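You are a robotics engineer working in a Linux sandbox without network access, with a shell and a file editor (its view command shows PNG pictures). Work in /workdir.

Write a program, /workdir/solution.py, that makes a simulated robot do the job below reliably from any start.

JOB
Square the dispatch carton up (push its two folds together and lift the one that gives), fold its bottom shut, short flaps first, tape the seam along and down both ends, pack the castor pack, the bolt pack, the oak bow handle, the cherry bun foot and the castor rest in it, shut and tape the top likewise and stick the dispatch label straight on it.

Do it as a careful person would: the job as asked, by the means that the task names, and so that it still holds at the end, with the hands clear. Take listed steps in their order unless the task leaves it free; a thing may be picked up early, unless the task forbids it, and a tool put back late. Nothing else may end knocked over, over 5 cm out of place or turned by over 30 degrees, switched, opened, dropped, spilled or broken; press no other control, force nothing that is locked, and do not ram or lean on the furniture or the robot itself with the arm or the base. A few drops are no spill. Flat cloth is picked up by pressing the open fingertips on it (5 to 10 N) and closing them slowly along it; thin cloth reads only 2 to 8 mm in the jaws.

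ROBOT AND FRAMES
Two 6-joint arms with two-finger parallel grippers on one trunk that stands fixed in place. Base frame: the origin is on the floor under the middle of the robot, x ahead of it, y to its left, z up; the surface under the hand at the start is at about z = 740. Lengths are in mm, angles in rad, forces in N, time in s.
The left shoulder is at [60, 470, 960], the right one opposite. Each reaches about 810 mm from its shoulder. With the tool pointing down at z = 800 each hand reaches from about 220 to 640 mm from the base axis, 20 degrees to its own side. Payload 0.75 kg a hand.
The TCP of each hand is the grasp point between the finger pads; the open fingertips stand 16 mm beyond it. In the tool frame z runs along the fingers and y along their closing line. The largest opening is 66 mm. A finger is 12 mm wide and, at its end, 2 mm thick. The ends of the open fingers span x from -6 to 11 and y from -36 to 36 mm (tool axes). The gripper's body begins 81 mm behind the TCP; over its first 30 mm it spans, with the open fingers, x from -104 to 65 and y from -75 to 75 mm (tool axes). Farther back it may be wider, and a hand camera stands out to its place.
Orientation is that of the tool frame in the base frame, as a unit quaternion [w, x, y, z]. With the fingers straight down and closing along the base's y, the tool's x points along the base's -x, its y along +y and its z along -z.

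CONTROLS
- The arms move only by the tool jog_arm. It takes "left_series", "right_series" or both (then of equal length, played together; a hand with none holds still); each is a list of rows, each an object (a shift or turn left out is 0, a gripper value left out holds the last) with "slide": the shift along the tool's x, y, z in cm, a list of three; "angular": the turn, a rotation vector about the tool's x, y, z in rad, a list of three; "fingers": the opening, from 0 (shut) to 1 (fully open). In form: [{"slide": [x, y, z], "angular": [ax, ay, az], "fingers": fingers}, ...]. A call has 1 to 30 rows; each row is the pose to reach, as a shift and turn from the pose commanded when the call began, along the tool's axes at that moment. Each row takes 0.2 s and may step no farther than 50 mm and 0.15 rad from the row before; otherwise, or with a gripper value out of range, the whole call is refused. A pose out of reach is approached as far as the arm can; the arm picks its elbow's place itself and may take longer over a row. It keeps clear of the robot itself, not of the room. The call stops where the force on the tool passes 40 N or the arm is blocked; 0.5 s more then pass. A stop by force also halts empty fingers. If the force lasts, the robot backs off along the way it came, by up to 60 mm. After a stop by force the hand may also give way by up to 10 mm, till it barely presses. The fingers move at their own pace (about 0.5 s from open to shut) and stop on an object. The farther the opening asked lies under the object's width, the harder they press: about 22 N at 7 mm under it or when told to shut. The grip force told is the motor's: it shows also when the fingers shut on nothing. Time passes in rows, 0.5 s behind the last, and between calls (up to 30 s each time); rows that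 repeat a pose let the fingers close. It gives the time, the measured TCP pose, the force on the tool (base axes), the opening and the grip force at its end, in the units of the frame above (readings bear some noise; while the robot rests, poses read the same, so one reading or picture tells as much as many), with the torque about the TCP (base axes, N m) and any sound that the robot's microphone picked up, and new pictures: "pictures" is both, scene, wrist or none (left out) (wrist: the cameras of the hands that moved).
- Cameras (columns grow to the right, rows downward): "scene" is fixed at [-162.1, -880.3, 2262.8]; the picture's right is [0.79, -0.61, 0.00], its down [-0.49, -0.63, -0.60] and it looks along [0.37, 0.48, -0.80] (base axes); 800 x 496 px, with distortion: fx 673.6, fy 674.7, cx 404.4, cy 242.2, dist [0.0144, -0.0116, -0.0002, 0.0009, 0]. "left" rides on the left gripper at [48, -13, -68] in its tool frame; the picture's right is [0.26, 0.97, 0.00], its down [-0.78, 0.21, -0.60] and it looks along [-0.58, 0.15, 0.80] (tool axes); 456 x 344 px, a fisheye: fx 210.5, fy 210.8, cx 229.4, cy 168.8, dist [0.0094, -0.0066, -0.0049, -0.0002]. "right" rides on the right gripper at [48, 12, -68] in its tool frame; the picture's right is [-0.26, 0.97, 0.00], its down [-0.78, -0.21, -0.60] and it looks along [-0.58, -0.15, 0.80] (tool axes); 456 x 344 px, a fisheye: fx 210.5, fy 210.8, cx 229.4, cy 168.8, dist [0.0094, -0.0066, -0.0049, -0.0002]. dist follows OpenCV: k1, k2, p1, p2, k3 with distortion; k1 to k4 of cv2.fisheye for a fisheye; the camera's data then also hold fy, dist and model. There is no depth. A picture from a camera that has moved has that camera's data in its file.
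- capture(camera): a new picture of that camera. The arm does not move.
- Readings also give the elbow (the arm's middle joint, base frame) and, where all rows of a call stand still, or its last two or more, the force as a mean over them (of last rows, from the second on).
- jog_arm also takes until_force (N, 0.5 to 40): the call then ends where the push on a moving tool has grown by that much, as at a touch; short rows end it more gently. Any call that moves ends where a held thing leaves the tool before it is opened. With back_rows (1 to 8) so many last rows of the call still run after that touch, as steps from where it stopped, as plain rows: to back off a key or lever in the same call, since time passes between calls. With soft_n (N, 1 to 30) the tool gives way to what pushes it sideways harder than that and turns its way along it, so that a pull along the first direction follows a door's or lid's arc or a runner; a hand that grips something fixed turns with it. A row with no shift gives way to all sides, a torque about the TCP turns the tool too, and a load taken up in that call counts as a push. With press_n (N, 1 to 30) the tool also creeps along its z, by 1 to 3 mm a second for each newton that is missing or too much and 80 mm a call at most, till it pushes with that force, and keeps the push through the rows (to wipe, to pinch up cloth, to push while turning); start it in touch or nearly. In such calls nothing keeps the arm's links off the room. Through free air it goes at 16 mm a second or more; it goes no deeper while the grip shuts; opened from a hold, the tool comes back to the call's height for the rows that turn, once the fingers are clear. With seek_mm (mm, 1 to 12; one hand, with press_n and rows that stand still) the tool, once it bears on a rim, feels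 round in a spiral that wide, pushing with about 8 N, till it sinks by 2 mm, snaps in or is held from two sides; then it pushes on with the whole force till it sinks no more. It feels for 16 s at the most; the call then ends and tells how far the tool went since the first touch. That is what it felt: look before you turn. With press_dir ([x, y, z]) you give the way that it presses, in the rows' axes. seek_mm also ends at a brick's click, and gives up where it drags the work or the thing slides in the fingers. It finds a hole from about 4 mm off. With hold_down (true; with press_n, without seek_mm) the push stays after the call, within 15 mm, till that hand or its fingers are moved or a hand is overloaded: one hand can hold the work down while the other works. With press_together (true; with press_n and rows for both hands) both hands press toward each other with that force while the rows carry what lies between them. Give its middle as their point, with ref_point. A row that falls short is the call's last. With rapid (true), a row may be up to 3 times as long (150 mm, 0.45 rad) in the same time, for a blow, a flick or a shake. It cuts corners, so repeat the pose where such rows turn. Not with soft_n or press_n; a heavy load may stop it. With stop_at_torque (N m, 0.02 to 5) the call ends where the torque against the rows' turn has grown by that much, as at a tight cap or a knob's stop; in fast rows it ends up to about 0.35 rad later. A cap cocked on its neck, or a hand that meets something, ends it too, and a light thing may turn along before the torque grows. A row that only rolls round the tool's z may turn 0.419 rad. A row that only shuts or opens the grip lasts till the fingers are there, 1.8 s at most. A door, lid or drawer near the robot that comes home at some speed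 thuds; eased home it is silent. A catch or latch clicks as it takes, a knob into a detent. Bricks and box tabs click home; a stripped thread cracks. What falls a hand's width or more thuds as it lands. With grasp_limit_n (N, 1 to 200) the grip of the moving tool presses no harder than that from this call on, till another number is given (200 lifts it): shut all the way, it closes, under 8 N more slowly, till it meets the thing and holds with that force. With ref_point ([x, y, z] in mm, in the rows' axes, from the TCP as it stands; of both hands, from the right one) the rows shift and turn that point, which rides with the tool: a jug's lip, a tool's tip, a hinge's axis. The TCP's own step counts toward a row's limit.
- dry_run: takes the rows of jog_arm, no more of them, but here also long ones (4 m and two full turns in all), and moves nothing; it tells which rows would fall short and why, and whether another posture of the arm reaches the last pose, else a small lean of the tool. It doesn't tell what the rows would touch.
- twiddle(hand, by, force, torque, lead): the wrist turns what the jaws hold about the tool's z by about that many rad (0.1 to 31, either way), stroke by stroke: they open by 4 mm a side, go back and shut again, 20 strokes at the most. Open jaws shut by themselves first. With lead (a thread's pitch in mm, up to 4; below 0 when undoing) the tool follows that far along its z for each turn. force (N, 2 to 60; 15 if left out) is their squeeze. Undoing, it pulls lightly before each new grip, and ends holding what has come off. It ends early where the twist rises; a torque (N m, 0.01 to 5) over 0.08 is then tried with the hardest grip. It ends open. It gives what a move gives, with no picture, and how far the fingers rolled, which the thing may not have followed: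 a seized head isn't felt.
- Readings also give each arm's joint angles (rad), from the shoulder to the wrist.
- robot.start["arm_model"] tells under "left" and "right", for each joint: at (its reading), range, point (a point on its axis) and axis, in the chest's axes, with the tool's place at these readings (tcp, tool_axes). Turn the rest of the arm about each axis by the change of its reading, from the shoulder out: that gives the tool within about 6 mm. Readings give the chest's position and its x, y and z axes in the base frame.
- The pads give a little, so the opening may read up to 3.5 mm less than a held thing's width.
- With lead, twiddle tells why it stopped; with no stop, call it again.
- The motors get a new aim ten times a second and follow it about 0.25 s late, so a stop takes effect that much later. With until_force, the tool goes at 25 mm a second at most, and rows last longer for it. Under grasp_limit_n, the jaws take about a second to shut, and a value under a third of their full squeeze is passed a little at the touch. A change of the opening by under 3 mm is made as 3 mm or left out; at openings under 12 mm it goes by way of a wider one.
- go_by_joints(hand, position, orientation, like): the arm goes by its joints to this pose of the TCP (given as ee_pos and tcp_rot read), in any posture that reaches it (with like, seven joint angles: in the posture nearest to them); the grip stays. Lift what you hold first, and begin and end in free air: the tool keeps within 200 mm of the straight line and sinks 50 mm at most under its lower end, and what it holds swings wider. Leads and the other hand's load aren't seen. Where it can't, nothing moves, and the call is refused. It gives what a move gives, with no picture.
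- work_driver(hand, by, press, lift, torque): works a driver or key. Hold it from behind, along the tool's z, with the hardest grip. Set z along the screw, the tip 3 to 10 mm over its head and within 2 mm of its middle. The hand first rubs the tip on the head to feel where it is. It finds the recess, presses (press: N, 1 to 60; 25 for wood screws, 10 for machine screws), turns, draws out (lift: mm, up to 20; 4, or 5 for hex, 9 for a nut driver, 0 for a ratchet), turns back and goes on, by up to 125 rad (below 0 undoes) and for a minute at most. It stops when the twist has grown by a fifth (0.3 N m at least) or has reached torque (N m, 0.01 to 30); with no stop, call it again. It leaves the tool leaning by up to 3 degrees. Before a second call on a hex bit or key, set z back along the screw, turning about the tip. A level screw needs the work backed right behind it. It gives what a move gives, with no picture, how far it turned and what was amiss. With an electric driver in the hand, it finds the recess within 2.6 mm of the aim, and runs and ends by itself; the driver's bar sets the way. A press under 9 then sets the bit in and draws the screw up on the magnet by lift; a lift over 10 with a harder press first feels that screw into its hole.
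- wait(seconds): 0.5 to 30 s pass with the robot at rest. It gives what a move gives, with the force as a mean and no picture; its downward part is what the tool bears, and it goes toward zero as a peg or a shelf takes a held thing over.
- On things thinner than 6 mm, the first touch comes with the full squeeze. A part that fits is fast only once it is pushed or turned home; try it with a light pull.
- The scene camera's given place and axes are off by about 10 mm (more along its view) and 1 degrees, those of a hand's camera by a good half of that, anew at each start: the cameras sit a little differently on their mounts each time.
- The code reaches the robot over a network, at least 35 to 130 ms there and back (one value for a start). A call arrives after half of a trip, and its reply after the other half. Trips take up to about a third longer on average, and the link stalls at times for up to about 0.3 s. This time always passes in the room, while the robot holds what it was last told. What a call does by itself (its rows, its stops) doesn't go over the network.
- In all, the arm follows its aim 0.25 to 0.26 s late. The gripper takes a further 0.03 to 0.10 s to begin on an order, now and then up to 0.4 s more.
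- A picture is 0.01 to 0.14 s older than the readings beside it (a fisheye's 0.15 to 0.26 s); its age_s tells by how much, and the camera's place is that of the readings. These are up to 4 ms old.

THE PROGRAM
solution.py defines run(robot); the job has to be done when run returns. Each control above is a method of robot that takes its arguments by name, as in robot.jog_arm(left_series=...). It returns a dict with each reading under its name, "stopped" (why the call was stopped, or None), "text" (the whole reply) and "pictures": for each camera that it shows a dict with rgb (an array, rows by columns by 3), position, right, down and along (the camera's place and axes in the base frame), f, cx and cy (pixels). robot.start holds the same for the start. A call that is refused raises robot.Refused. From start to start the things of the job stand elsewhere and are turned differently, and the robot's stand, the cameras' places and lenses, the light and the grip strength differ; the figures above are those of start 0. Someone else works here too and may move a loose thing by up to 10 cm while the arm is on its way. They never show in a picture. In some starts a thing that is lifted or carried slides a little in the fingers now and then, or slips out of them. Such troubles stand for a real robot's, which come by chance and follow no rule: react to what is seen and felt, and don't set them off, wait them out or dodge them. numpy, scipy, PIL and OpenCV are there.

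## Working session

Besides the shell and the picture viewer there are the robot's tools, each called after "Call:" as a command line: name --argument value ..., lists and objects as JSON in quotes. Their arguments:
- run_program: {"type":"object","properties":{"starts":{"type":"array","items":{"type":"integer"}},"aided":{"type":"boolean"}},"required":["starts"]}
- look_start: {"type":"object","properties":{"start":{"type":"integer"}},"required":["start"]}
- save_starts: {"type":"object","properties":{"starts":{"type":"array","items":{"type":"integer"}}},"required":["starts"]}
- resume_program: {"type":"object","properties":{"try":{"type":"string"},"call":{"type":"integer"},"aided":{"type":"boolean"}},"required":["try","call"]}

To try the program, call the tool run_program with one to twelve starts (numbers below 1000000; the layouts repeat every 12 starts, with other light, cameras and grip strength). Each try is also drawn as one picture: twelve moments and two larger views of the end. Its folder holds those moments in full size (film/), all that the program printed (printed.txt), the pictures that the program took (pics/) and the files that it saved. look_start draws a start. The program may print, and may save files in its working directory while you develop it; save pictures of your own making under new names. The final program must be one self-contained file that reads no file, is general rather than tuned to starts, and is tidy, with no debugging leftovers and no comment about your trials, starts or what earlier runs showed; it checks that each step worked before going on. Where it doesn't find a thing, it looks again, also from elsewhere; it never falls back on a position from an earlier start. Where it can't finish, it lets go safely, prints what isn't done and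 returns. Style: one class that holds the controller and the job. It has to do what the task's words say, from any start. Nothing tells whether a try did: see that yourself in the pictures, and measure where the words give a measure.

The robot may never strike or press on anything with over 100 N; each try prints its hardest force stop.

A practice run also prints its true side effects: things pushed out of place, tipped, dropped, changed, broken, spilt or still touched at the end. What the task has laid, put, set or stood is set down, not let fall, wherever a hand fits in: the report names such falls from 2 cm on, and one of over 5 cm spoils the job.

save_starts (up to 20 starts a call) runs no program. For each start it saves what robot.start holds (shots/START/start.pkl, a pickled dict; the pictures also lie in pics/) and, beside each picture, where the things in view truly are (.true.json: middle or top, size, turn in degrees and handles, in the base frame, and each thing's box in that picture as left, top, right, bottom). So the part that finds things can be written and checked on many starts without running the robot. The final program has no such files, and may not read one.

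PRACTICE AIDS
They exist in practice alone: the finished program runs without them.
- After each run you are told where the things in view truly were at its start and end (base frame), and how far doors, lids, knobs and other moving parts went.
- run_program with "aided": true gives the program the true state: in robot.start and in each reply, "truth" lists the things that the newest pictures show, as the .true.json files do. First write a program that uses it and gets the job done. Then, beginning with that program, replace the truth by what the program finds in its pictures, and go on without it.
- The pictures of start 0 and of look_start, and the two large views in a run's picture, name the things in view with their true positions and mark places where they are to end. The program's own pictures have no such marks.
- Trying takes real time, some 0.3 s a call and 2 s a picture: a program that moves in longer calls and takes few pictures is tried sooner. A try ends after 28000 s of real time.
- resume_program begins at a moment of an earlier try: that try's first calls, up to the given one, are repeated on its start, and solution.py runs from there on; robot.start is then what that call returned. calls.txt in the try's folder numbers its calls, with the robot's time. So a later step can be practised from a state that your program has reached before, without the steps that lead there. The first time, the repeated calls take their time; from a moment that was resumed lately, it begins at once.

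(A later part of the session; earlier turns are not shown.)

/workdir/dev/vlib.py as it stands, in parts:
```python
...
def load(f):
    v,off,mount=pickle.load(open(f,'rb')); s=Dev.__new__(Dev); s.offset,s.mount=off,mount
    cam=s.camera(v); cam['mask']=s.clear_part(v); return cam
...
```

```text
truly, at the start (base frame, mm): dispatch carton middle [491.0, 16.0, 742.0], turned -111.0 degrees; castor pack middle [647.0, 286.0, 757.0], turned -155.0 degrees; dispatch carton inside top [449.0, 32.0, 828.0], turned -111.0 degrees; bolt pack middle [469.0, 291.0, 755.0], turned 47.0 degrees; oak bow handle middle [533.0, 409.0, 755.0], turned 169.0 degrees; cherry bun foot middle [372.0, 220.0, 759.0], turned -95.0 degrees; castor rest middle [377.0, 318.0, 749.0], turned 26.0 degrees; dispatch label middle [580.0, -527.0, 815.0], turned -94.0 degrees; dispatch carton back bottom flap middle [342.0, -108.0, 752.0], turned to 0.0 degrees (shut 90.0, open 0.0); dispatch carton front bottom flap middle [403.0, 50.0, 742.0], turned to 0.0 degrees (shut 90.0, open 0.0); dispatch carton back wall middle [429.0, -142.0, 752.0], turned to 178.0 degrees (shut 90.0, open 0.0); dispatch carton left bottom flap middle [420.0, 81.0, 749.0], turned to 0.0 degrees (shut 90.0, open 0.0); dispatch carton left wall middle [503.0, 49.0, 749.0], turned to 2.0 degrees (shut 90.0, open 0.0); dispatch carton back top flap middle [517.0, -176.0, 752.0], turned to 0.0 degrees (shut 90.0, open 0.0); dispatch carton front top flap middle [578.0, -18.0, 742.0], turned to 0.0 degrees (shut 90.0, open 0.0); dispatch carton left top flap middle [587.0, 16.0, 749.0], turned to 0.0 degrees (shut 90.0, open 0.0)
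truly, at the end (base frame, mm): dispatch carton middle [474.0, -39.0, 792.0], turned -44.0 degrees; dispatch label middle [385.0, -133.0, 845.0], turned 46.0 degrees; dispatch carton back top flap middle [385.0, -134.0, 843.0], turned to 90.2 degrees (shut 90.0, open 0.0); dispatch carton left top flap middle [358.0, -48.0, 839.0], turned to 89.9 degrees (shut 90.0, open 0.0); dispatch carton front top flap middle [444.0, -70.0, 843.0], turned to 90.2 degrees (shut 90.0, open 0.0); dispatch carton right top flap middle [471.0, -157.0, 839.0], turned to 89.9 degrees (shut 90.0, open 0.0); dispatch carton back wall middle [355.0, -165.0, 792.0], turned to 90.4 degrees (shut 90.0, open 0.0); dispatch carton left wall middle [326.0, -18.0, 792.0], turned to 89.6 degrees (shut 90.0, open 0.0); dispatch carton right wall middle [503.0, -186.0, 792.0], turned to 89.6 degrees (shut 90.0, open 0.0); red tape gun middle [556.0, -371.0, 769.0], turned -5.0 degrees; label feeder middle [606.0, -528.0, 777.0], turned -94.0 degrees
truly, parts that move: dispatch carton back bottom flap turns from 90 (shut) to 0 (open) degrees: 0 at the start, -1.5 to 90.3 on the way, 90 at the end; dispatch carton front bottom flap turns from 90 (shut) to 0 (open) degrees: 0 at the start, -1.4 to 90.3 on the way, 90 at the end; dispatch carton back wall turns from 90 (shut) to 0 (open) degrees: 178 at the start, 45 to 178 on the way, 90.4 at the end; dispatch carton left bottom flap turns from 90 (shut) to 0 (open) degrees: 0 at the start, 0 to 148.1 on the way, 89.7 at the end; dispatch carton left wall turns from 90 (shut) to 0 (open) degrees: 2 at the start, 2 to 135 on the way, 89.6 at the end; dispatch carton back top flap turns from 90 (shut) to 0 (open) degrees: 0 at the start, -1.5 to 90.3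 on the way, 90.2 at the end; dispatch carton front top flap turns from 90 (shut) to 0 (open) degrees: 0 at the start, 0 to 90.3 on the way, 90.2 at the end; dispatch carton left top flap turns from 90 (shut) to 0 (open) degrees: 0 at the start, 0 to 147.1 on the way, 89.9 at the end
The carton is packed, taped and labelled.

start 76: the program ran to its end; ended at 820 s after 427 calls; force stops 0; side effects: none; picture: runs/103_start76/film.png
truly, at the start (base frame, mm): dispatch carton middle [408.0, 36.0, 742.0], turned -96.0 degrees; castor pack middle [517.0, 269.0, 757.0], turned 110.0 degrees; dispatch carton inside top [363.0, 40.0, 828.0], turned -96.0 degrees; bolt pack middle [626.0, 336.0, 755.0], turned -111.0 degrees; oak bow handle middle [408.0, 375.0, 755.0], turned 41.0 degrees; cherry bun foot middle [358.0, 230.0, 759.0], turned 155.0 degrees; castor rest middle [265.0, 303.0, 749.0], turned -136.0 degrees; dispatch label middle [411.0, -520.0, 815.0], turned -85.0 degrees; dispatch carton back wall middle [390.0, -133.0, 752.0], turned to 178.0 degrees (shut 90.0, open 0.0); dispatch carton back bottom flap middle [297.0, -123.0, 752.0], turned to 0.0 degrees (shut 90.0, open 0.0); dispatch carton right bottom flap middle [297.0, -159.0, 745.0], turned to -0.0 degrees (shut 90.0, open 0.0); dispatch carton front bottom flap middle [314.0, 46.0, 742.0], turned to 0.0 degrees (shut 90.0, open 0.0); dispatch carton left bottom flap middle [322.0, 80.0, 749.0], turned to 0.0 degrees (shut 90.0, open 0.0); dispatch carton left wall middle [411.0, 71.0, 749.0], turned to 2.0 degrees (shut 90.0, open 0.0); dispatch carton back top flap middle [483.0, -143.0, 752.0], turned to 0.0 degrees (shut 90.0, open 0.0); dispatch carton front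 top flap middle [501.0, 26.0, 742.0], turned to 0.0 degrees (shut 90.0, open 0.0)
truly, at the end (base frame, mm): dispatch label middle [393.0, -108.0, 845.0], turned 46.0 degrees; dispatch carton back top flap middle [394.0, -109.0, 843.0], turned to 90.2 degrees (shut 90.0, open 0.0); dispatch carton left top flap middle [367.0, -25.0, 839.0], turned to 90.0 degrees (shut 90.0, open 0.0); dispatch carton front top flap middle [456.0, -48.0, 843.0], turned to 90.2 degrees (shut 90.0, open 0.0); dispatch carton right top flap middle [483.0, -132.0, 839.0], turned to 90.0 degrees (shut 90.0, open 0.0); dispatch carton back wall middle [364.0, -141.0, 792.0], turned to 88.9 degrees (shut 90.0, open 0.0); dispatch carton left wall middle [336.0, 5.0, 792.0], turned to 91.1 degrees (shut 90.0, open 0.0); dispatch carton right wall middle [514.0, -162.0, 792.0], turned to 91.1 degrees (shut 90.0, open 0.0); red tape gun middle [423.0, -352.0, 769.0], turned -3.0 degrees; label feeder middle [438.0, -517.0, 777.0], turned -85.0 degrees; leaflet middle [746.0, -101.0, 873.0], turned -87.0 degrees
truly, parts that move: dispatch carton back wall turns from 90 (shut) to 0 (open) degrees: 178 at the start, 45 to 178 on the way, 88.9 at the end; dispatch carton back bottom flap turns from 90 (shut) to 0 (open) degrees: 0 at the start, -1.5 to 90.3 on the way, 90 at the end; dispatch carton right bottom flap turns from 90 (shut) to 0 (open) degrees: -0 at the start, -0 to 147.3 on the way, 89.7 at the end; dispatch carton front bottom flap turns from 90 (shut) to 0 (open) degrees: 0 at the start, -1.4 to 90.3 on the way, 90 at the end; dispatch carton left bottom flap turns from 90 (shut) to 0 (open) degrees: 0 at the start, 0 to 147.6 on the way, 89.7 at the end; dispatch carton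 left wall turns from 90 (shut) to 0 (open) degrees: 2 at the start, 2 to 135 on the way, 91.1 at the end; dispatch carton back top flap turns from 90 (shut) to 0 (open) degrees: 0 at the start, -1.5 to 90.3 on the way, 90.2 at the end; dispatch carton front top flap turns from 90 (shut) to 0 (open) degrees: 0 at the start, 0 to 90.3 on the way, 90.2 at the end
The carton is packed, taped and labelled.

start 77: the program ran to its end; ended at 752 s after 383 calls; force stops 0; side effects: none; picture: runs/103_start77/film.png
truly, at the start (base frame, mm): dispatch carton middle [445.0, 53.0, 742.0], turned -93.0 degrees; castor pack middle [416.0, 231.0, 757.0], turned 28.0 degrees; dispatch carton inside top [401.0, 54.0, 828.0], turned -93.0 degrees; bolt pack middle [571.0, 262.0, 755.0], turned 15.0 degrees; oak bow handle middle [515.0, 415.0, 755.0], turned -36.0 degrees; cherry bun foot middle [646.0, 376.0, 759.0], turned -87.0 degrees; castor rest middle [375.0, 312.0, 749.0], turned -89.0 degrees; dispatch label middle [629.0, -521.0, 815.0], turned -92.0 degrees; dispatch carton back bottom flap middle [344.0, -113.0, 752.0], turned to 0.0 degrees (shut 90.0, open 0.0); dispatch carton front bottom flap middle [352.0, 57.0, 742.0], turned to 0.0 degrees (shut 90.0, open 0.0); dispatch carton left bottom flap middle [357.0, 92.0, 749.0], turned to 0.0 degrees (shut 90.0, open 0.0); dispatch carton back wall middle [438.0, -117.0, 752.0], turned to 178.0 degrees (shut 90.0, open 0.0); dispatch carton left wall middle [447.0, 88.0, 749.0], turned to 2.0 degrees (shut 90.0, open 0.0); dispatch carton back top flap middle [532.0, -121.0, 752.0], turned to 0.0 degrees (shut 90.0, open 0.0); dispatch carton front top flap middle [539.0, 48.0, 742.0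], turned to 0.0 degrees (shut 90.0, open 0.0); dispatch carton left top flap middle [537.0, 84.0, 749.0], turned to 0.0 degrees (shut 90.0, open 0.0)
truly, at the end (base frame, mm): dispatch carton middle [477.0, -22.0, 792.0], turned -44.0 degrees; dispatch label middle [387.0, -116.0, 845.0], turned 46.0 degrees; dispatch carton back top flap middle [386.0, -115.0, 843.0], turned to 90.2 degrees (shut 90.0, open 0.0); dispatch carton left top flap middle [360.0, -29.0, 839.0], turned to 89.9 degrees (shut 90.0, open 0.0); dispatch carton front top flap middle [447.0, -53.0, 843.0], turned to 90.2 degrees (shut 90.0, open 0.0); dispatch carton right top flap middle [474.0, -138.0, 839.0], turned to 89.9 degrees (shut 90.0, open 0.0); dispatch carton back wall middle [356.0, -146.0, 792.0], turned to 89.6 degrees (shut 90.0, open 0.0); dispatch carton left wall middle [329.0, 1.0, 792.0], turned to 90.4 degrees (shut 90.0, open 0.0); dispatch carton right wall middle [504.0, -168.0, 792.0], turned to 90.4 degrees (shut 90.0, open 0.0); red tape gun middle [502.0, -320.0, 769.0], turned 3.0 degrees
truly, parts that move: dispatch carton back bottom flap turns from 90 (shut) to 0 (open) degrees: 0 at the start, -1.5 to 90.3 on the way, 90 at the end; dispatch carton front bottom flap turns from 90 (shut) to 0 (open) degrees: 0 at the start, -1.5 to 90.3 on the way, 90 at the end; dispatch carton left bottom flap turns from 90 (shut) to 0 (open) degrees: 0 at the start, 0 to 148.2 on the way, 89.7 at the end; dispatch carton back wall turns from 90 (shut) to 0 (open) degrees: 178 at the start, 45 to 178 on the way, 89.6 at the end; dispatch carton left wall turns from 90 (shut) to 0 (open) degrees: 2 at the start, 2 to 135 on the way, 90.4 at the end; dispatch carton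 back top flap turns from 90 (shut) to 0 (open) degrees: 0 at the start, -1.5 to 90.3 on the way, 90.2 at the end; dispatch carton front top flap turns from 90 (shut) to 0 (open) degrees: 0 at the start, 0 to 90.3 on the way, 90.2 at the end; dispatch carton left top flap turns from 90 (shut) to 0 (open) degrees: 0 at the start, 0 to 147.1 on the way, 89.9 at the end
The carton is packed, taped and labelled.

start 78: the program ran to its end; ended at 791 s after 418 calls; force stops 0; side effects: none; picture: runs/103_start78/film.png
truly, at the start (base frame, mm): castor pack middle [709.0, 243.0, 757.0], turned -111.0 degrees; dispatch carton inside top [445.0, 40.0, 828.0], turned -90.0 degrees; bolt pack middle [554.0, 308.0, 755.0], turned 55.0 degrees; oak bow handle middle [440.0, 267.0, 755.0], turned -149.0 degrees; cherry bun foot middle [407.0, 397.0, 759.0], turned -148.0 degrees; castor rest middle [327.0, 278.0, 749.0], turned -41.0 degrees; dispatch label middle [575.0, -490.0, 815.0], turned -90.0 degrees; label feeder middle [601.0, -490.0, 777.0], turned -90.0 degrees; dispatch carton left bottom flap middle [400.0, 75.0, 749.0], turned to 0.0 degrees (shut 90.0, open 0.0); dispatch carton front bottom flap middle [396.0, 40.0, 742.0], turned to 0.0 degrees (shut 90.0, open 0.0); dispatch carton left wall middle [490.0, 75.0, 749.0], turned to 2.0 degrees (shut 90.0, open 0.0); red tape gun middle [499.0, -349.0, 769.0], turned 0.0 degrees; dispatch carton left top flap middle [580.0, 75.0, 749.0], turned to 0.0 degrees (shut 90.0, open 0.0)
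truly, at the end (base frame, mm): dispatch carton middle [487.0, -16.0, 792.0], turned -44.0 degrees; dispatch label middle [397.0, -103.0, 845.0], turned 46.0 degrees; dispatch carton back top flap middle [393.0, -106.0, 843.0], turned to 90.2 degrees (shut 90.0, open 0.0); dispatch carton left top flap middle [368.0, -22.0, 839.0], turned to 89.9 degrees (shut 90.0, open 0.0); dispatch carton front top flap middle [457.0, -47.0, 843.0], turned to 90.2 degrees (shut 90.0, open 0.0); dispatch carton right top flap middle [482.0, -131.0, 839.0], turned to 89.9 degrees (shut 90.0, open 0.0); dispatch carton back wall middle [362.0, -137.0, 792.0], turned to 88.6 degrees (shut 90.0, open 0.0); dispatch carton left wall middle [337.0, 9.0, 792.0], turned to 91.4 degrees (shut 90.0, open 0.0); dispatch carton right wall middle [512.0, -162.0, 792.0], turned to 91.4 degrees (shut 90.0, open 0.0); red tape gun middle [487.0, -341.0, 769.0], turned 2.0 degrees; label feeder middle [601.0, -490.0, 777.0], turned -90.0 degrees
truly, parts that move: dispatch carton left bottom flap turns from 90 (shut) to 0 (open) degrees: 0 at the start, 0 to 147.5 on the way, 89.7 at the end; dispatch carton front bottom flap turns from 90 (shut) to 0 (open) degrees: 0 at the start, 0 to 90.3 on the way, 90 at the end; dispatch carton left wall turns from 90 (shut) to 0 (open) degrees: 2 at the start, 2 to 135 on the way, 91.4 at the end; dispatch carton left top flap turns from 90 (shut) to 0 (open) degrees: 0 at the start, 0 to 147.1 on the way, 89.9 at the end; dispatch carton back bottom flap turns from 90 (shut) to 0 (open) degrees: 0 at the start, 0 to 90.3 on the way, 90 at the end; dispatch carton right bottom flap turns from 90 (shut) to 0 (open) degrees: -0 at the start, -0 to 147.1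 on the way, 89.7 at the end; dispatch carton right wall turns from 90 (shut) to 0 (open) degrees: 2 at the start, 2 to 135 on the way, 91.4 at the end; dispatch carton back wall turns from 90 (shut) to 0 (open) degrees: 178 at the start, 45 to 178 on the way, 88.6 at the end
The carton is packed, taped and labelled.

start 79: the program ran to its end; ended at 778 s after 392 calls; force stops 0; side effects: none; picture: runs/103_start79/film.png
truly, at the start (base frame, mm): dispatch carton middle [386.0, 64.0, 742.0], turned -89.0 degrees; castor pack middle [464.0, 357.0, 757.0], turned 163.0 degrees; dispatch carton inside top [342.0, 64.0, 828.0], turned -89.0 degrees; bolt pack middle [363.0, 249.0, 755.0], turned 115.0 degrees; oak bow handle middle [298.0, 413.0, 755.0], turned -171.0 degrees; cherry bun foot middle [489.0, 244.0, 759.0], turned -170.0 degrees; castor rest middle [571.0, 243.0, 749.0], turned 67.0 degrees; dispatch label middle [606.0, -395.0, 815.0], turned -95.0 degrees; dispatch carton back wall middle [389.0, -105.0, 752.0], turned to 178.0 degrees (shut 90.0, open 0.0); dispatch carton back bottom flap middle [295.0, -107.0, 752.0], turned to 0.0 degrees (shut 90.0, open 0.0); dispatch carton right wall middle [389.0, -141.0, 745.0], turned to 2.0 degrees (shut 90.0, open 0.0); dispatch carton right bottom flap middle [299.0, -142.0, 745.0], turned to -0.0 degrees (shut 90.0, open 0.0); dispatch carton back top flap middle [482.0, -104.0, 752.0], turned to 0.0 degrees (shut 90.0, open 0.0); dispatch carton front bottom flap middle [292.0, 63.0, 742.0], turned to 0.0 degrees (shut 90.0, open 0.0); dispatch carton left wall middle [386.0, 100.0, 749.0], turned to 2.0 degrees (shut 90.0, open 0.0); dispatch carton left bottom flap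 middle [296.0, 98.0, 749.0], turned to 0.0 degrees (shut 90.0, open 0.0)
truly, at the end (base frame, mm): dispatch carton middle [482.0, -5.0, 792.0], turned -44.0 degrees; dispatch label middle [390.0, -101.0, 845.0], turned 47.0 degrees; dispatch carton back top flap middle [393.0, -102.0, 843.0], turned to 90.2 degrees (shut 90.0, open 0.0); dispatch carton left top flap middle [366.0, -14.0, 839.0], turned to 89.9 degrees (shut 90.0, open 0.0); dispatch carton front top flap middle [452.0, -37.0, 843.0], turned to 90.2 degrees (shut 90.0, open 0.0); dispatch carton right top flap middle [478.0, -124.0, 839.0], turned to 89.9 degrees (shut 90.0, open 0.0); dispatch carton back wall middle [363.0, -133.0, 792.0], turned to 91.2 degrees (shut 90.0, open 0.0); dispatch carton left wall middle [335.0, 15.0, 792.0], turned to 88.8 degrees (shut 90.0, open 0.0); dispatch carton right wall middle [510.0, -154.0, 792.0], turned to 88.8 degrees (shut 90.0, open 0.0); red tape gun middle [398.0, -318.0, 769.0], turned -9.0 degrees; label feeder middle [632.0, -397.0, 777.0], turned -95.0 degrees; leaflet middle [766.0, -96.0, 873.0], turned -89.0 degrees
truly, parts that move: dispatch carton back wall turns from 90 (shut) to 0 (open) degrees: 178 at the start, 45 to 178 on the way, 91.2 at the end; dispatch carton back bottom flap turns from 90 (shut) to 0 (open) degrees: 0 at the start, -1 to 90.3 on the way, 90 at the end; dispatch carton right wall turns from 90 (shut) to 0 (open) degrees: 2 at the start, 2 to 135 on the way, 88.8 at the end; dispatch carton right bottom flap turns from 90 (shut) to 0 (open) degrees: -0 at the start, -0 to 147.8 on the way, 89.7 at the end; dispatch carton back top flap turns from 90 (shut) to 0 (open) degrees: 0 at the start, -1.5 to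 90.3 on the way, 90.2 at the end; dispatch carton front bottom flap turns from 90 (shut) to 0 (open) degrees: 0 at the start, -1.5 to 90.3 on the way, 90 at the end; dispatch carton left wall turns from 90 (shut) to 0 (open) degrees: 2 at the start, 2 to 135 on the way, 88.8 at the end; dispatch carton left bottom flap turns from 90 (shut) to 0 (open) degrees: 0 at the start, 0 to 148.4 on the way, 89.7 at the end
The carton is packed, taped and labelled.

start 80: the program ran to its end; ended at 764 s after 394 calls; force stops 0; side effects: none; picture: runs/103_start80/film.png
truly, at the start (base frame, mm): dispatch carton middle [440.0, 41.0, 742.0], turned -77.0 degrees; castor pack middle [655.0, 288.0, 757.0], turned 87.0 degrees; dispatch carton inside top [396.0, 31.0, 828.0], turned -77.0 degrees; bolt pack middle [538.0, 231.0, 755.0], turned -165.0 degrees; oak bow handle middle [415.0, 266.0, 755.0], turned 16.0 degrees; cherry bun foot middle [507.0, 446.0, 759.0], turned 22.0 degrees; castor rest middle [401.0, 347.0, 749.0], turned -48.0 degrees; dispatch label middle [547.0, -513.0, 815.0], turned -88.0 degrees; dispatch carton back bottom flap middle [387.0, -145.0, 752.0], turned to 0.0 degrees (shut 90.0, open 0.0); dispatch carton front bottom flap middle [348.0, 20.0, 742.0], turned to 0.0 degrees (shut 90.0, open 0.0); dispatch carton left bottom flap middle [344.0, 55.0, 749.0], turned to 0.0 degrees (shut 90.0, open 0.0); dispatch carton back wall middle [478.0, -124.0, 752.0], turned to 178.0 degrees (shut 90.0, open 0.0); dispatch carton left wall middle [432.0, 75.0, 749.0], turned to 2.0 degrees (shut 90.0, open 0.0); dispatch carton back top flap middle [570.0, -103.0, 752.0], turned to 0.0 degrees (shut 90.0, open 0.0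); dispatch carton front top flap middle [531.0, 62.0, 742.0], turned to 0.0 degrees (shut 90.0, open 0.0); dispatch carton left top flap middle [519.0, 96.0, 749.0], turned to 0.0 degrees (shut 90.0, open 0.0)
truly, at the end (base frame, mm): dispatch carton middle [478.0, -6.0, 792.0], turned -44.0 degrees; dispatch label middle [382.0, -98.0, 845.0], turned 47.0 degrees; dispatch carton back top flap middle [386.0, -99.0, 843.0], turned to 90.2 degrees (shut 90.0, open 0.0); dispatch carton left top flap middle [360.0, -14.0, 839.0], turned to 89.9 degrees (shut 90.0, open 0.0); dispatch carton front top flap middle [448.0, -37.0, 843.0], turned to 90.2 degrees (shut 90.0, open 0.0); dispatch carton right top flap middle [474.0, -123.0, 839.0], turned to 89.9 degrees (shut 90.0, open 0.0); dispatch carton back wall middle [356.0, -131.0, 792.0], turned to 89.7 degrees (shut 90.0, open 0.0); dispatch carton left wall middle [329.0, 16.0, 792.0], turned to 90.3 degrees (shut 90.0, open 0.0); dispatch carton right wall middle [505.0, -153.0, 792.0], turned to 90.3 degrees (shut 90.0, open 0.0); red tape gun middle [557.0, -338.0, 769.0], turned -2.0 degrees; label feeder middle [573.0, -512.0, 777.0], turned -88.0 degrees
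truly, parts that move: dispatch carton back bottom flap turns from 90 (shut) to 0 (open) degrees: 0 at the start, 0 to 90.3 on the way, 90 at the end; dispatch carton front bottom flap turns from 90 (shut) to 0 (open) degrees: 0 at the start, -0.3 to 90.3 on the way, 90 at the end; dispatch carton left bottom flap turns from 90 (shut) to 0 (open) degrees: 0 at the start, 0 to 147.4 on the way, 89.7 at the end; dispatch carton back wall turns from 90 (shut) to 0 (open) degrees: 178 at the start, 45 to 178 on the way, 89.7 at the end; dispatch carton left wall turns from 90 (shut) to 0 (open) degrees: 2 at the start, 2 to 135 on the way, 90.3 at the end; dispatch carton back top flap turns from 90 (shut) to 0 (open) degrees: 0 at the start, -2 to 90.3 on the way, 90.2 at the end; dispatch carton front top flap turns from 90 (shut) to 0 (open) degrees: 0 at the start, 0 to 90.3 on the way, 90.2 at the end; dispatch carton left top flap turns from 90 (shut) to 0 (open) degrees: 0 at the start, 0 to 147 on the way, 89.9 at the end
The carton is packed, taped and labelled.

start 81: the program ran to its end; ended at 779 s after 406 calls; force stops 0; side effects: none; picture: runs/103_start81/film.png
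truly, at the start (base frame, mm): castor pack middle [703.0, 250.0, 757.0], turned 24.0 degrees; dispatch carton inside top [444.0, 72.0, 828.0], turned -92.0 degrees; bolt pack middle [426.0, 306.0, 755.0], turned 176.0 degrees; oak bow handle middle [503.0, 432.0, 755.0], turned -30.0 degrees; cherry bun foot middle [686.0, 160.0, 759.0], turned 110.0 degrees; castor rest middle [582.0, 293.0, 749.0], turned 8.0 degrees; dispatch label middle [738.0, -459.0, 815.0], turned -74.0 degrees; dispatch carton back bottom flap middle [389.0, -96.0, 752.0], turned to 0.0 degrees (shut 90.0, open 0.0); dispatch carton right bottom flap middle [392.0, -132.0, 745.0], turned to -0.0 degrees (shut 90.0, open 0.0); dispatch carton left bottom flap middle [400.0, 108.0, 749.0], turned to 0.0 degrees (shut 90.0, open 0.0); dispatch carton front bottom flap middle [395.0, 73.0, 742.0], turned to 0.0 degrees (shut 90.0, open 0.0); dispatch carton back wall middle [483.0, -99.0, 752.0], turned to 178.0 degrees (shut 90.0, open 0.0); dispatch carton left wall middle [489.0, 106.0, 749.0], turned to 2.0 degrees (shut 90.0, open 0.0); dispatch carton right wall middle [482.0, -135.0, 745.0], turned to 2.0 degrees (shut 90.0, open 0.0); dispatch carton left top flap middle [579.0, 103.0, 749.0], turned to 0.0 degrees (shut 90.0, open 0.0); dispatch carton back top flap middle [577.0, -102.0, 752.0], turned to 0.0 degrees (shut 90.0, open 0.0)
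truly, at the end (base frame, mm): dispatch carton middle [492.0, -7.0, 792.0], turned -45.0 degrees; dispatch label middle [402.0, -100.0, 845.0], turned 46.0 degrees; dispatch carton back top flap middle [399.0, -98.0, 843.0], turned to 90.2 degrees (shut 90.0, open 0.0); dispatch carton left top flap middle [373.0, -13.0, 839.0], turned to 89.9 degrees (shut 90.0, open 0.0); dispatch carton front top flap middle [461.0, -37.0, 843.0], turned to 90.2 degrees (shut 90.0, open 0.0); dispatch carton right top flap middle [486.0, -123.0, 839.0], turned to 89.9 degrees (shut 90.0, open 0.0); dispatch carton back wall middle [368.0, -129.0, 792.0], turned to 89.3 degrees (shut 90.0, open 0.0); dispatch carton left wall middle [343.0, 18.0, 792.0], turned to 90.7 degrees (shut 90.0, open 0.0); dispatch carton right wall middle [517.0, -153.0, 792.0], turned to 90.7 degrees (shut 90.0, open 0.0); red tape gun middle [656.0, -288.0, 769.0], turned -1.0 degrees
truly, parts that move: dispatch carton back bottom flap turns from 90 (shut) to 0 (open) degrees: 0 at the start, 0 to 90.4 on the way, 90 at the end; dispatch carton right bottom flap turns from 90 (shut) to 0 (open) degrees: -0 at the start, -0 to 147.5 on the way, 89.7 at the end; dispatch carton left bottom flap turns from 90 (shut) to 0 (open) degrees: 0 at the start, 0 to 148.1 on the way, 89.7 at the end; dispatch carton front bottom flap turns from 90 (shut) to 0 (open) degrees: 0 at the start, -0.1 to 90.4 on the way, 90 at the end; dispatch carton back wall turns from 90 (shut) to 0 (open) degrees: 178 at the start, 45 to 178 on the way, 89.3 at the end; dispatch carton left wall turns from 90 (shut) to 0 (open) degrees: 2 at the start, 2 to 135 on the way, 90.7 at the end; dispatch carton right wall turns from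 90 (shut) to 0 (open) degrees: 2 at the start, 2 to 135 on the way, 90.7 at the end; dispatch carton left top flap turns from 90 (shut) to 0 (open) degrees: 0 at the start, 0 to 147.1 on the way, 89.9 at the end
The carton is packed, taped and labelled.

start 82: the program ran to its end; ended at 751 s after 392 calls; force stops 0; side effects: none; picture: runs/103_start82/film.png
truly, at the start (base frame, mm): dispatch carton middle [440.0, 40.0, 742.0], turned -90.0 degrees; castor pack middle [640.0, 226.0, 757.0], turned 125.0 degrees; dispatch carton inside top [395.0, 40.0, 828.0], turned -90.0 degrees; bolt pack middle [482.0, 369.0, 755.0], turned -172.0 degrees; oak bow handle middle [429.0, 223.0, 755.0], turned -171.0 degrees; cherry bun foot middle [325.0, 225.0, 759.0], turned -90.0 degrees; castor rest middle [356.0, 353.0, 749.0], turned -173.0 degrees; dispatch label middle [525.0, -490.0, 815.0], turned -90.0 degrees; dispatch carton back bottom flap middle [346.0, -130.0, 752.0], turned to 0.0 degrees (shut 90.0, open 0.0); dispatch carton back wall middle [440.0, -130.0, 752.0], turned to 178.0 degrees (shut 90.0, open 0.0); dispatch carton front bottom flap middle [346.0, 40.0, 742.0], turned to 0.0 degrees (shut 90.0, open 0.0); dispatch carton left bottom flap middle [350.0, 75.0, 749.0], turned to 0.0 degrees (shut 90.0, open 0.0); dispatch carton left wall middle [440.0, 75.0, 749.0], turned to 2.0 degrees (shut 90.0, open 0.0); dispatch carton back top flap middle [534.0, -130.0, 752.0], turned to 0.0 degrees (shut 90.0, open 0.0); dispatch carton front top flap middle [534.0, 40.0, 742.0], turned to 0.0 degrees (shut 90.0, open 0.0); dispatch carton left top flap middle [530.0, 75.0, 749.0], turned to 0.0 degrees (shut 90.0, open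 0.0)
truly, at the end (base frame, mm): dispatch carton middle [485.0, -7.0, 792.0], turned -44.0 degrees; dispatch label middle [392.0, -101.0, 845.0], turned 47.0 degrees; dispatch carton back top flap middle [392.0, -98.0, 843.0], turned to 90.2 degrees (shut 90.0, open 0.0); dispatch carton left top flap middle [366.0, -15.0, 839.0], turned to 89.9 degrees (shut 90.0, open 0.0); dispatch carton front top flap middle [455.0, -38.0, 843.0], turned to 90.2 degrees (shut 90.0, open 0.0); dispatch carton right top flap middle [481.0, -122.0, 839.0], turned to 89.9 degrees (shut 90.0, open 0.0); dispatch carton back wall middle [362.0, -130.0, 792.0], turned to 88.6 degrees (shut 90.0, open 0.0); dispatch carton left wall middle [335.0, 16.0, 792.0], turned to 91.4 degrees (shut 90.0, open 0.0); dispatch carton right wall middle [511.0, -153.0, 792.0], turned to 91.4 degrees (shut 90.0, open 0.0); red tape gun middle [449.0, -352.0, 769.0], turned -5.0 degrees; label feeder middle [551.0, -490.0, 777.0], turned -90.0 degrees; leaflet middle [799.0, -50.0, 873.0], turned -90.0 degrees
truly, parts that move: dispatch carton back bottom flap turns from 90 (shut) to 0 (open) degrees: 0 at the start, -0.3 to 90.3 on the way, 90 at the end; dispatch carton back wall turns from 90 (shut) to 0 (open) degrees: 178 at the start, 45 to 178 on the way, 88.6 at the end; dispatch carton front bottom flap turns from 90 (shut) to 0 (open) degrees: 0 at the start, -0.6 to 90.3 on the way, 90 at the end; dispatch carton left bottom flap turns from 90 (shut) to 0 (open) degrees: 0 at the start, 0 to 147.8 on the way, 89.7 at the end; dispatch carton left wall turns from 90 (shut) to 0 (open) degrees: 2 at the start, 2 to 135 on the way, 91.4 at the end; dispatch carton back top flap turns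 from 90 (shut) to 0 (open) degrees: 0 at the start, -1.5 to 90.3 on the way, 90.2 at the end; dispatch carton front top flap turns from 90 (shut) to 0 (open) degrees: 0 at the start, 0 to 90.3 on the way, 90.2 at the end; dispatch carton left top flap turns from 90 (shut) to 0 (open) degrees: 0 at the start, 0 to 147.1 on the way, 89.9 at the end
The carton is packed, taped and labelled.

start 83: the program ran to its end; ended at 774 s after 401 calls; force stops 0; side effects: none; picture: runs/103_start83/film.png
truly, at the start (base frame, mm): castor pack middle [683.0, 342.0, 757.0], turned -152.0 degrees; dispatch carton inside top [430.0, 19.0, 828.0], turned -102.0 degrees; bolt pack middle [466.0, 283.0, 755.0], turned -44.0 degrees; oak bow handle middle [673.0, 146.0, 755.0], turned -48.0 degrees; cherry bun foot middle [538.0, 418.0, 759.0], turned 165.0 degrees; castor rest middle [366.0, 281.0, 749.0], turned -48.0 degrees; dispatch label middle [444.0, -547.0, 815.0], turned -63.0 degrees; dispatch carton left bottom flap middle [393.0, 62.0, 749.0], turned to 0.0 degrees (shut 90.0, open 0.0); dispatch carton front bottom flap middle [382.0, 29.0, 742.0], turned to 0.0 degrees (shut 90.0, open 0.0); dispatch carton left wall middle [481.0, 44.0, 749.0], turned to 2.0 degrees (shut 90.0, open 0.0); dispatch carton back bottom flap middle [347.0, -137.0, 752.0], turned to 0.0 degrees (shut 90.0, open 0.0); dispatch carton right bottom flap middle [344.0, -173.0, 745.0], turned to -0.0 degrees (shut 90.0, open 0.0); dispatch carton back wall middle [439.0, -157.0, 752.0], turned to 178.0 degrees (shut 90.0, open 0.0); dispatch carton left top flap middle [569.0, 26.0, 749.0], turned to 0.0 degrees (shut 90.0, open 0.0); dispatch carton right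 wall middle [432.0, -191.0, 745.0], turned to 2.0 degrees (shut 90.0, open 0.0); dispatch carton front top flap middle [566.0, -10.0, 742.0], turned to 0.0 degrees (shut 90.0, open 0.0)
truly, at the end (base frame, mm): dispatch carton middle [485.0, -26.0, 792.0], turned -44.0 degrees; dispatch label middle [395.0, -121.0, 845.0], turned 46.0 degrees; dispatch carton left top flap middle [368.0, -34.0, 839.0], turned to 90.0 degrees (shut 90.0, open 0.0); dispatch carton back top flap middle [395.0, -120.0, 843.0], turned to 90.2 degrees (shut 90.0, open 0.0); dispatch carton front top flap middle [455.0, -58.0, 843.0], turned to 90.2 degrees (shut 90.0, open 0.0); dispatch carton right top flap middle [482.0, -143.0, 839.0], turned to 90.0 degrees (shut 90.0, open 0.0); dispatch carton back wall middle [365.0, -151.0, 792.0], turned to 89.9 degrees (shut 90.0, open 0.0); dispatch carton left wall middle [337.0, -4.0, 792.0], turned to 90.1 degrees (shut 90.0, open 0.0); dispatch carton right wall middle [513.0, -173.0, 792.0], turned to 90.1 degrees (shut 90.0, open 0.0); red tape gun middle [548.0, -328.0, 769.0], turned -9.0 degrees; label feeder middle [467.0, -535.0, 777.0], turned -63.0 degrees
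truly, parts that move: dispatch carton left bottom flap turns from 90 (shut) to 0 (open) degrees: 0 at the start, 0 to 147.7 on the way, 89.7 at the end; dispatch carton front bottom flap turns from 90 (shut) to 0 (open) degrees: 0 at the start, -1.4 to 90.3 on the way, 90 at the end; dispatch carton left wall turns from 90 (shut) to 0 (open) degrees: 2 at the start, 2 to 135 on the way, 90.1 at the end; dispatch carton back bottom flap turns from 90 (shut) to 0 (open) degrees: 0 at the start, -1.5 to 90.3 on the way, 90 at the end; dispatch carton right bottom flap turns from 90 (shut) to 0 (open) degrees: -0 at the start, -0 to 147.5 on the way, 89.7 at the end; dispatch carton back wall turns from 90 (shut) to 0 (open) degrees: 178 at the start, 45 to 178 on the way, 89.9 at the end; dispatch carton left top flap turns from 90 (shut) to 0 (open) degrees: 0 at the start, 0 to 147.1 on the way, 90 at the end; dispatch carton right wall turns from 90 (shut) to 0 (open) degrees: 2 at the start, 2 to 135 on the way, 90.1 at the end
The carton is packed, taped and labelled.
```

```bash
cd /workdir; ls runs/103_start76 runs/103_start76/film; ls runs/103_start76/pics | wc -l; ls runs/103_start76/pics | head -8; cat runs/103_start76/pics/$(ls runs/103_start76/pics | grep json | sed -n 5p) | cut -c1-500; python3 - <<'E'
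import pickle
r=pickle.load(open('/workdir/runs/097_start64/rec.pkl','rb'))
print(next(t for x in r for t in x.get('truth') or [] if t['name']=='leaflet'))
E
```

```text
runs/103_start76:
calls.txt
film
film.png
pics
printed.txt
solution.py

runs/103_start76/film:
00_0s.png
01_25s.png
02_64s.png
03_97s.png
04_137s.png
05_183s.png
06_259s.png
07_330s.png
08_416s.png
09_517s.png
10_709s.png
11_820s.png
224
000_left.json
000_left.png
000_right.json
000_right.png
000_scene.json
000_scene.png
005_left.json
005_left.png
{"position": [290.5, -239.3, 1151.3], "right": [0.9413, -0.2597, 0.2156], "down": [-0.1821, -0.9286, -0.3232], "along": [0.2842, 0.265, -0.9214], "f": 210.5, "cx": 229.4, "cy": 168.8, "fy": 210.8, "dist": [0.0094, -0.0066, -0.0049, -0.0002], "model": "fisheye", "age_s": 0.191}
{'name': 'leaflet', 'centre': [718.0, -101.0, 873.0], 'size': [420.0, 193.0, 265.0], 'yaw': -93.0, 'tilt': 0, 'foot_top_z': [740.0, 1005.0]}
```

View /workdir/runs/103_start76/film.png

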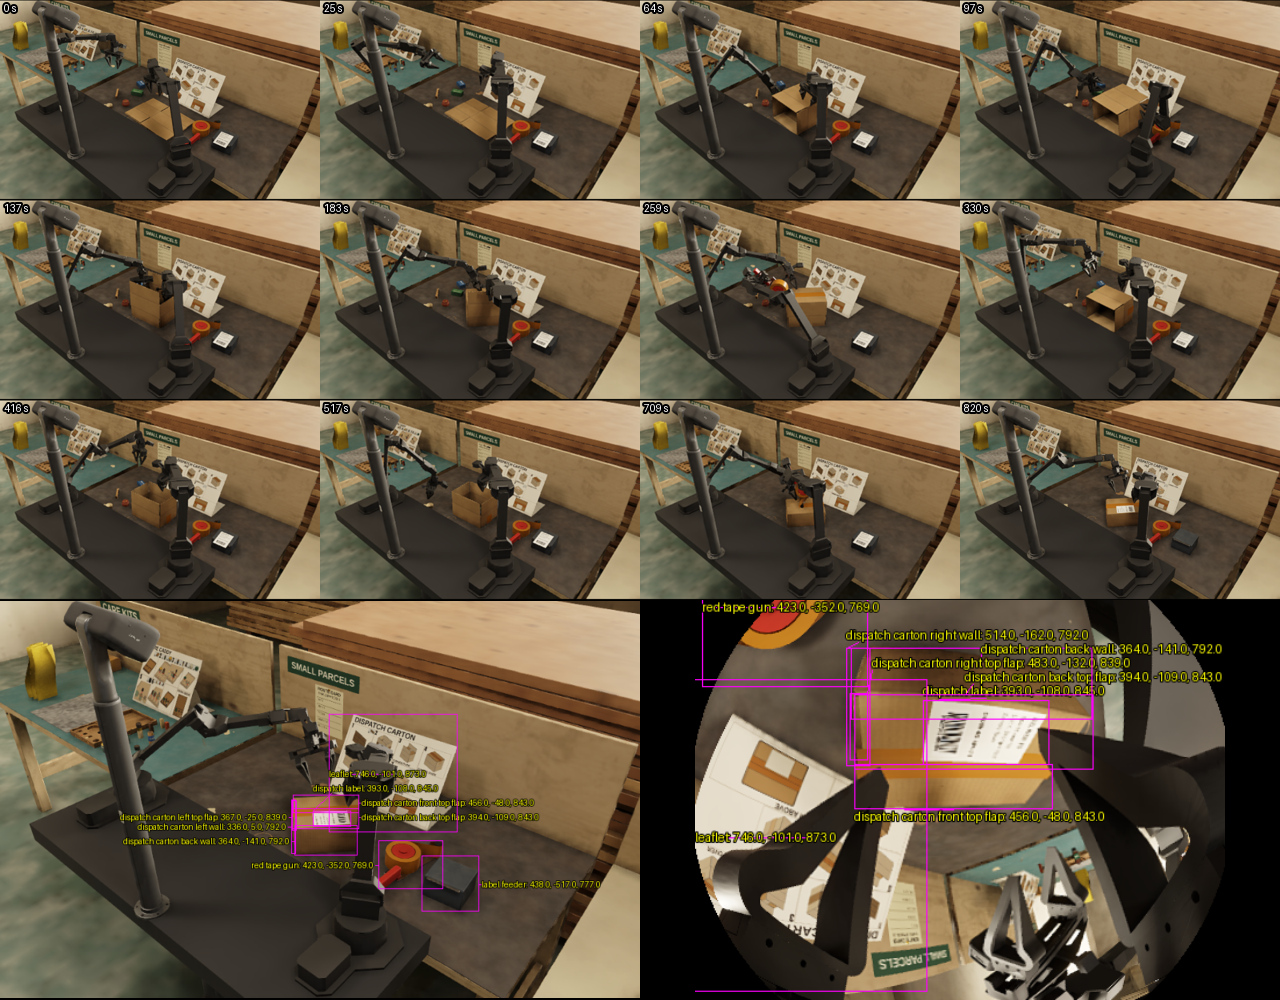

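```bash
cd /workdir; ls; cmp solution.py keep/final_v1.py && echo same; wc -l solution.py; ls runs | tail -30; ls runs/103_start76; ls runs/103_start76/pics | head -20; ls runs/103_start76/pics | wc -l
```

```text
__pycache__
dev
final.py
keep
pics
runs
shots
solution.py
start0
same
1868 solution.py
096_start54
097_start60
097_start61
097_start62
097_start63
097_start64
097_start65
097_start66
097_start67
097_start68
097_start69
097_start70
097_start71
098_start71
099_start71
100_start71
101_start71
102_start71
103_start72
103_start73
103_start74
103_start75
103_start76
103_start77
103_start78
103_start79
103_start80
103_start81
103_start82
103_start83
calls.txt
film
film.png
pics
printed.txt
solution.py
000_left.json
000_left.png
000_right.json
000_right.png
000_scene.json
000_scene.png
005_left.json
005_left.png
006_right.json
006_right.png
008_left.json
008_left.png
009_right.json
009_right.png
012_left.json
012_left.png
013_right.json
013_right.png
015_left.json
015_left.png
224
```

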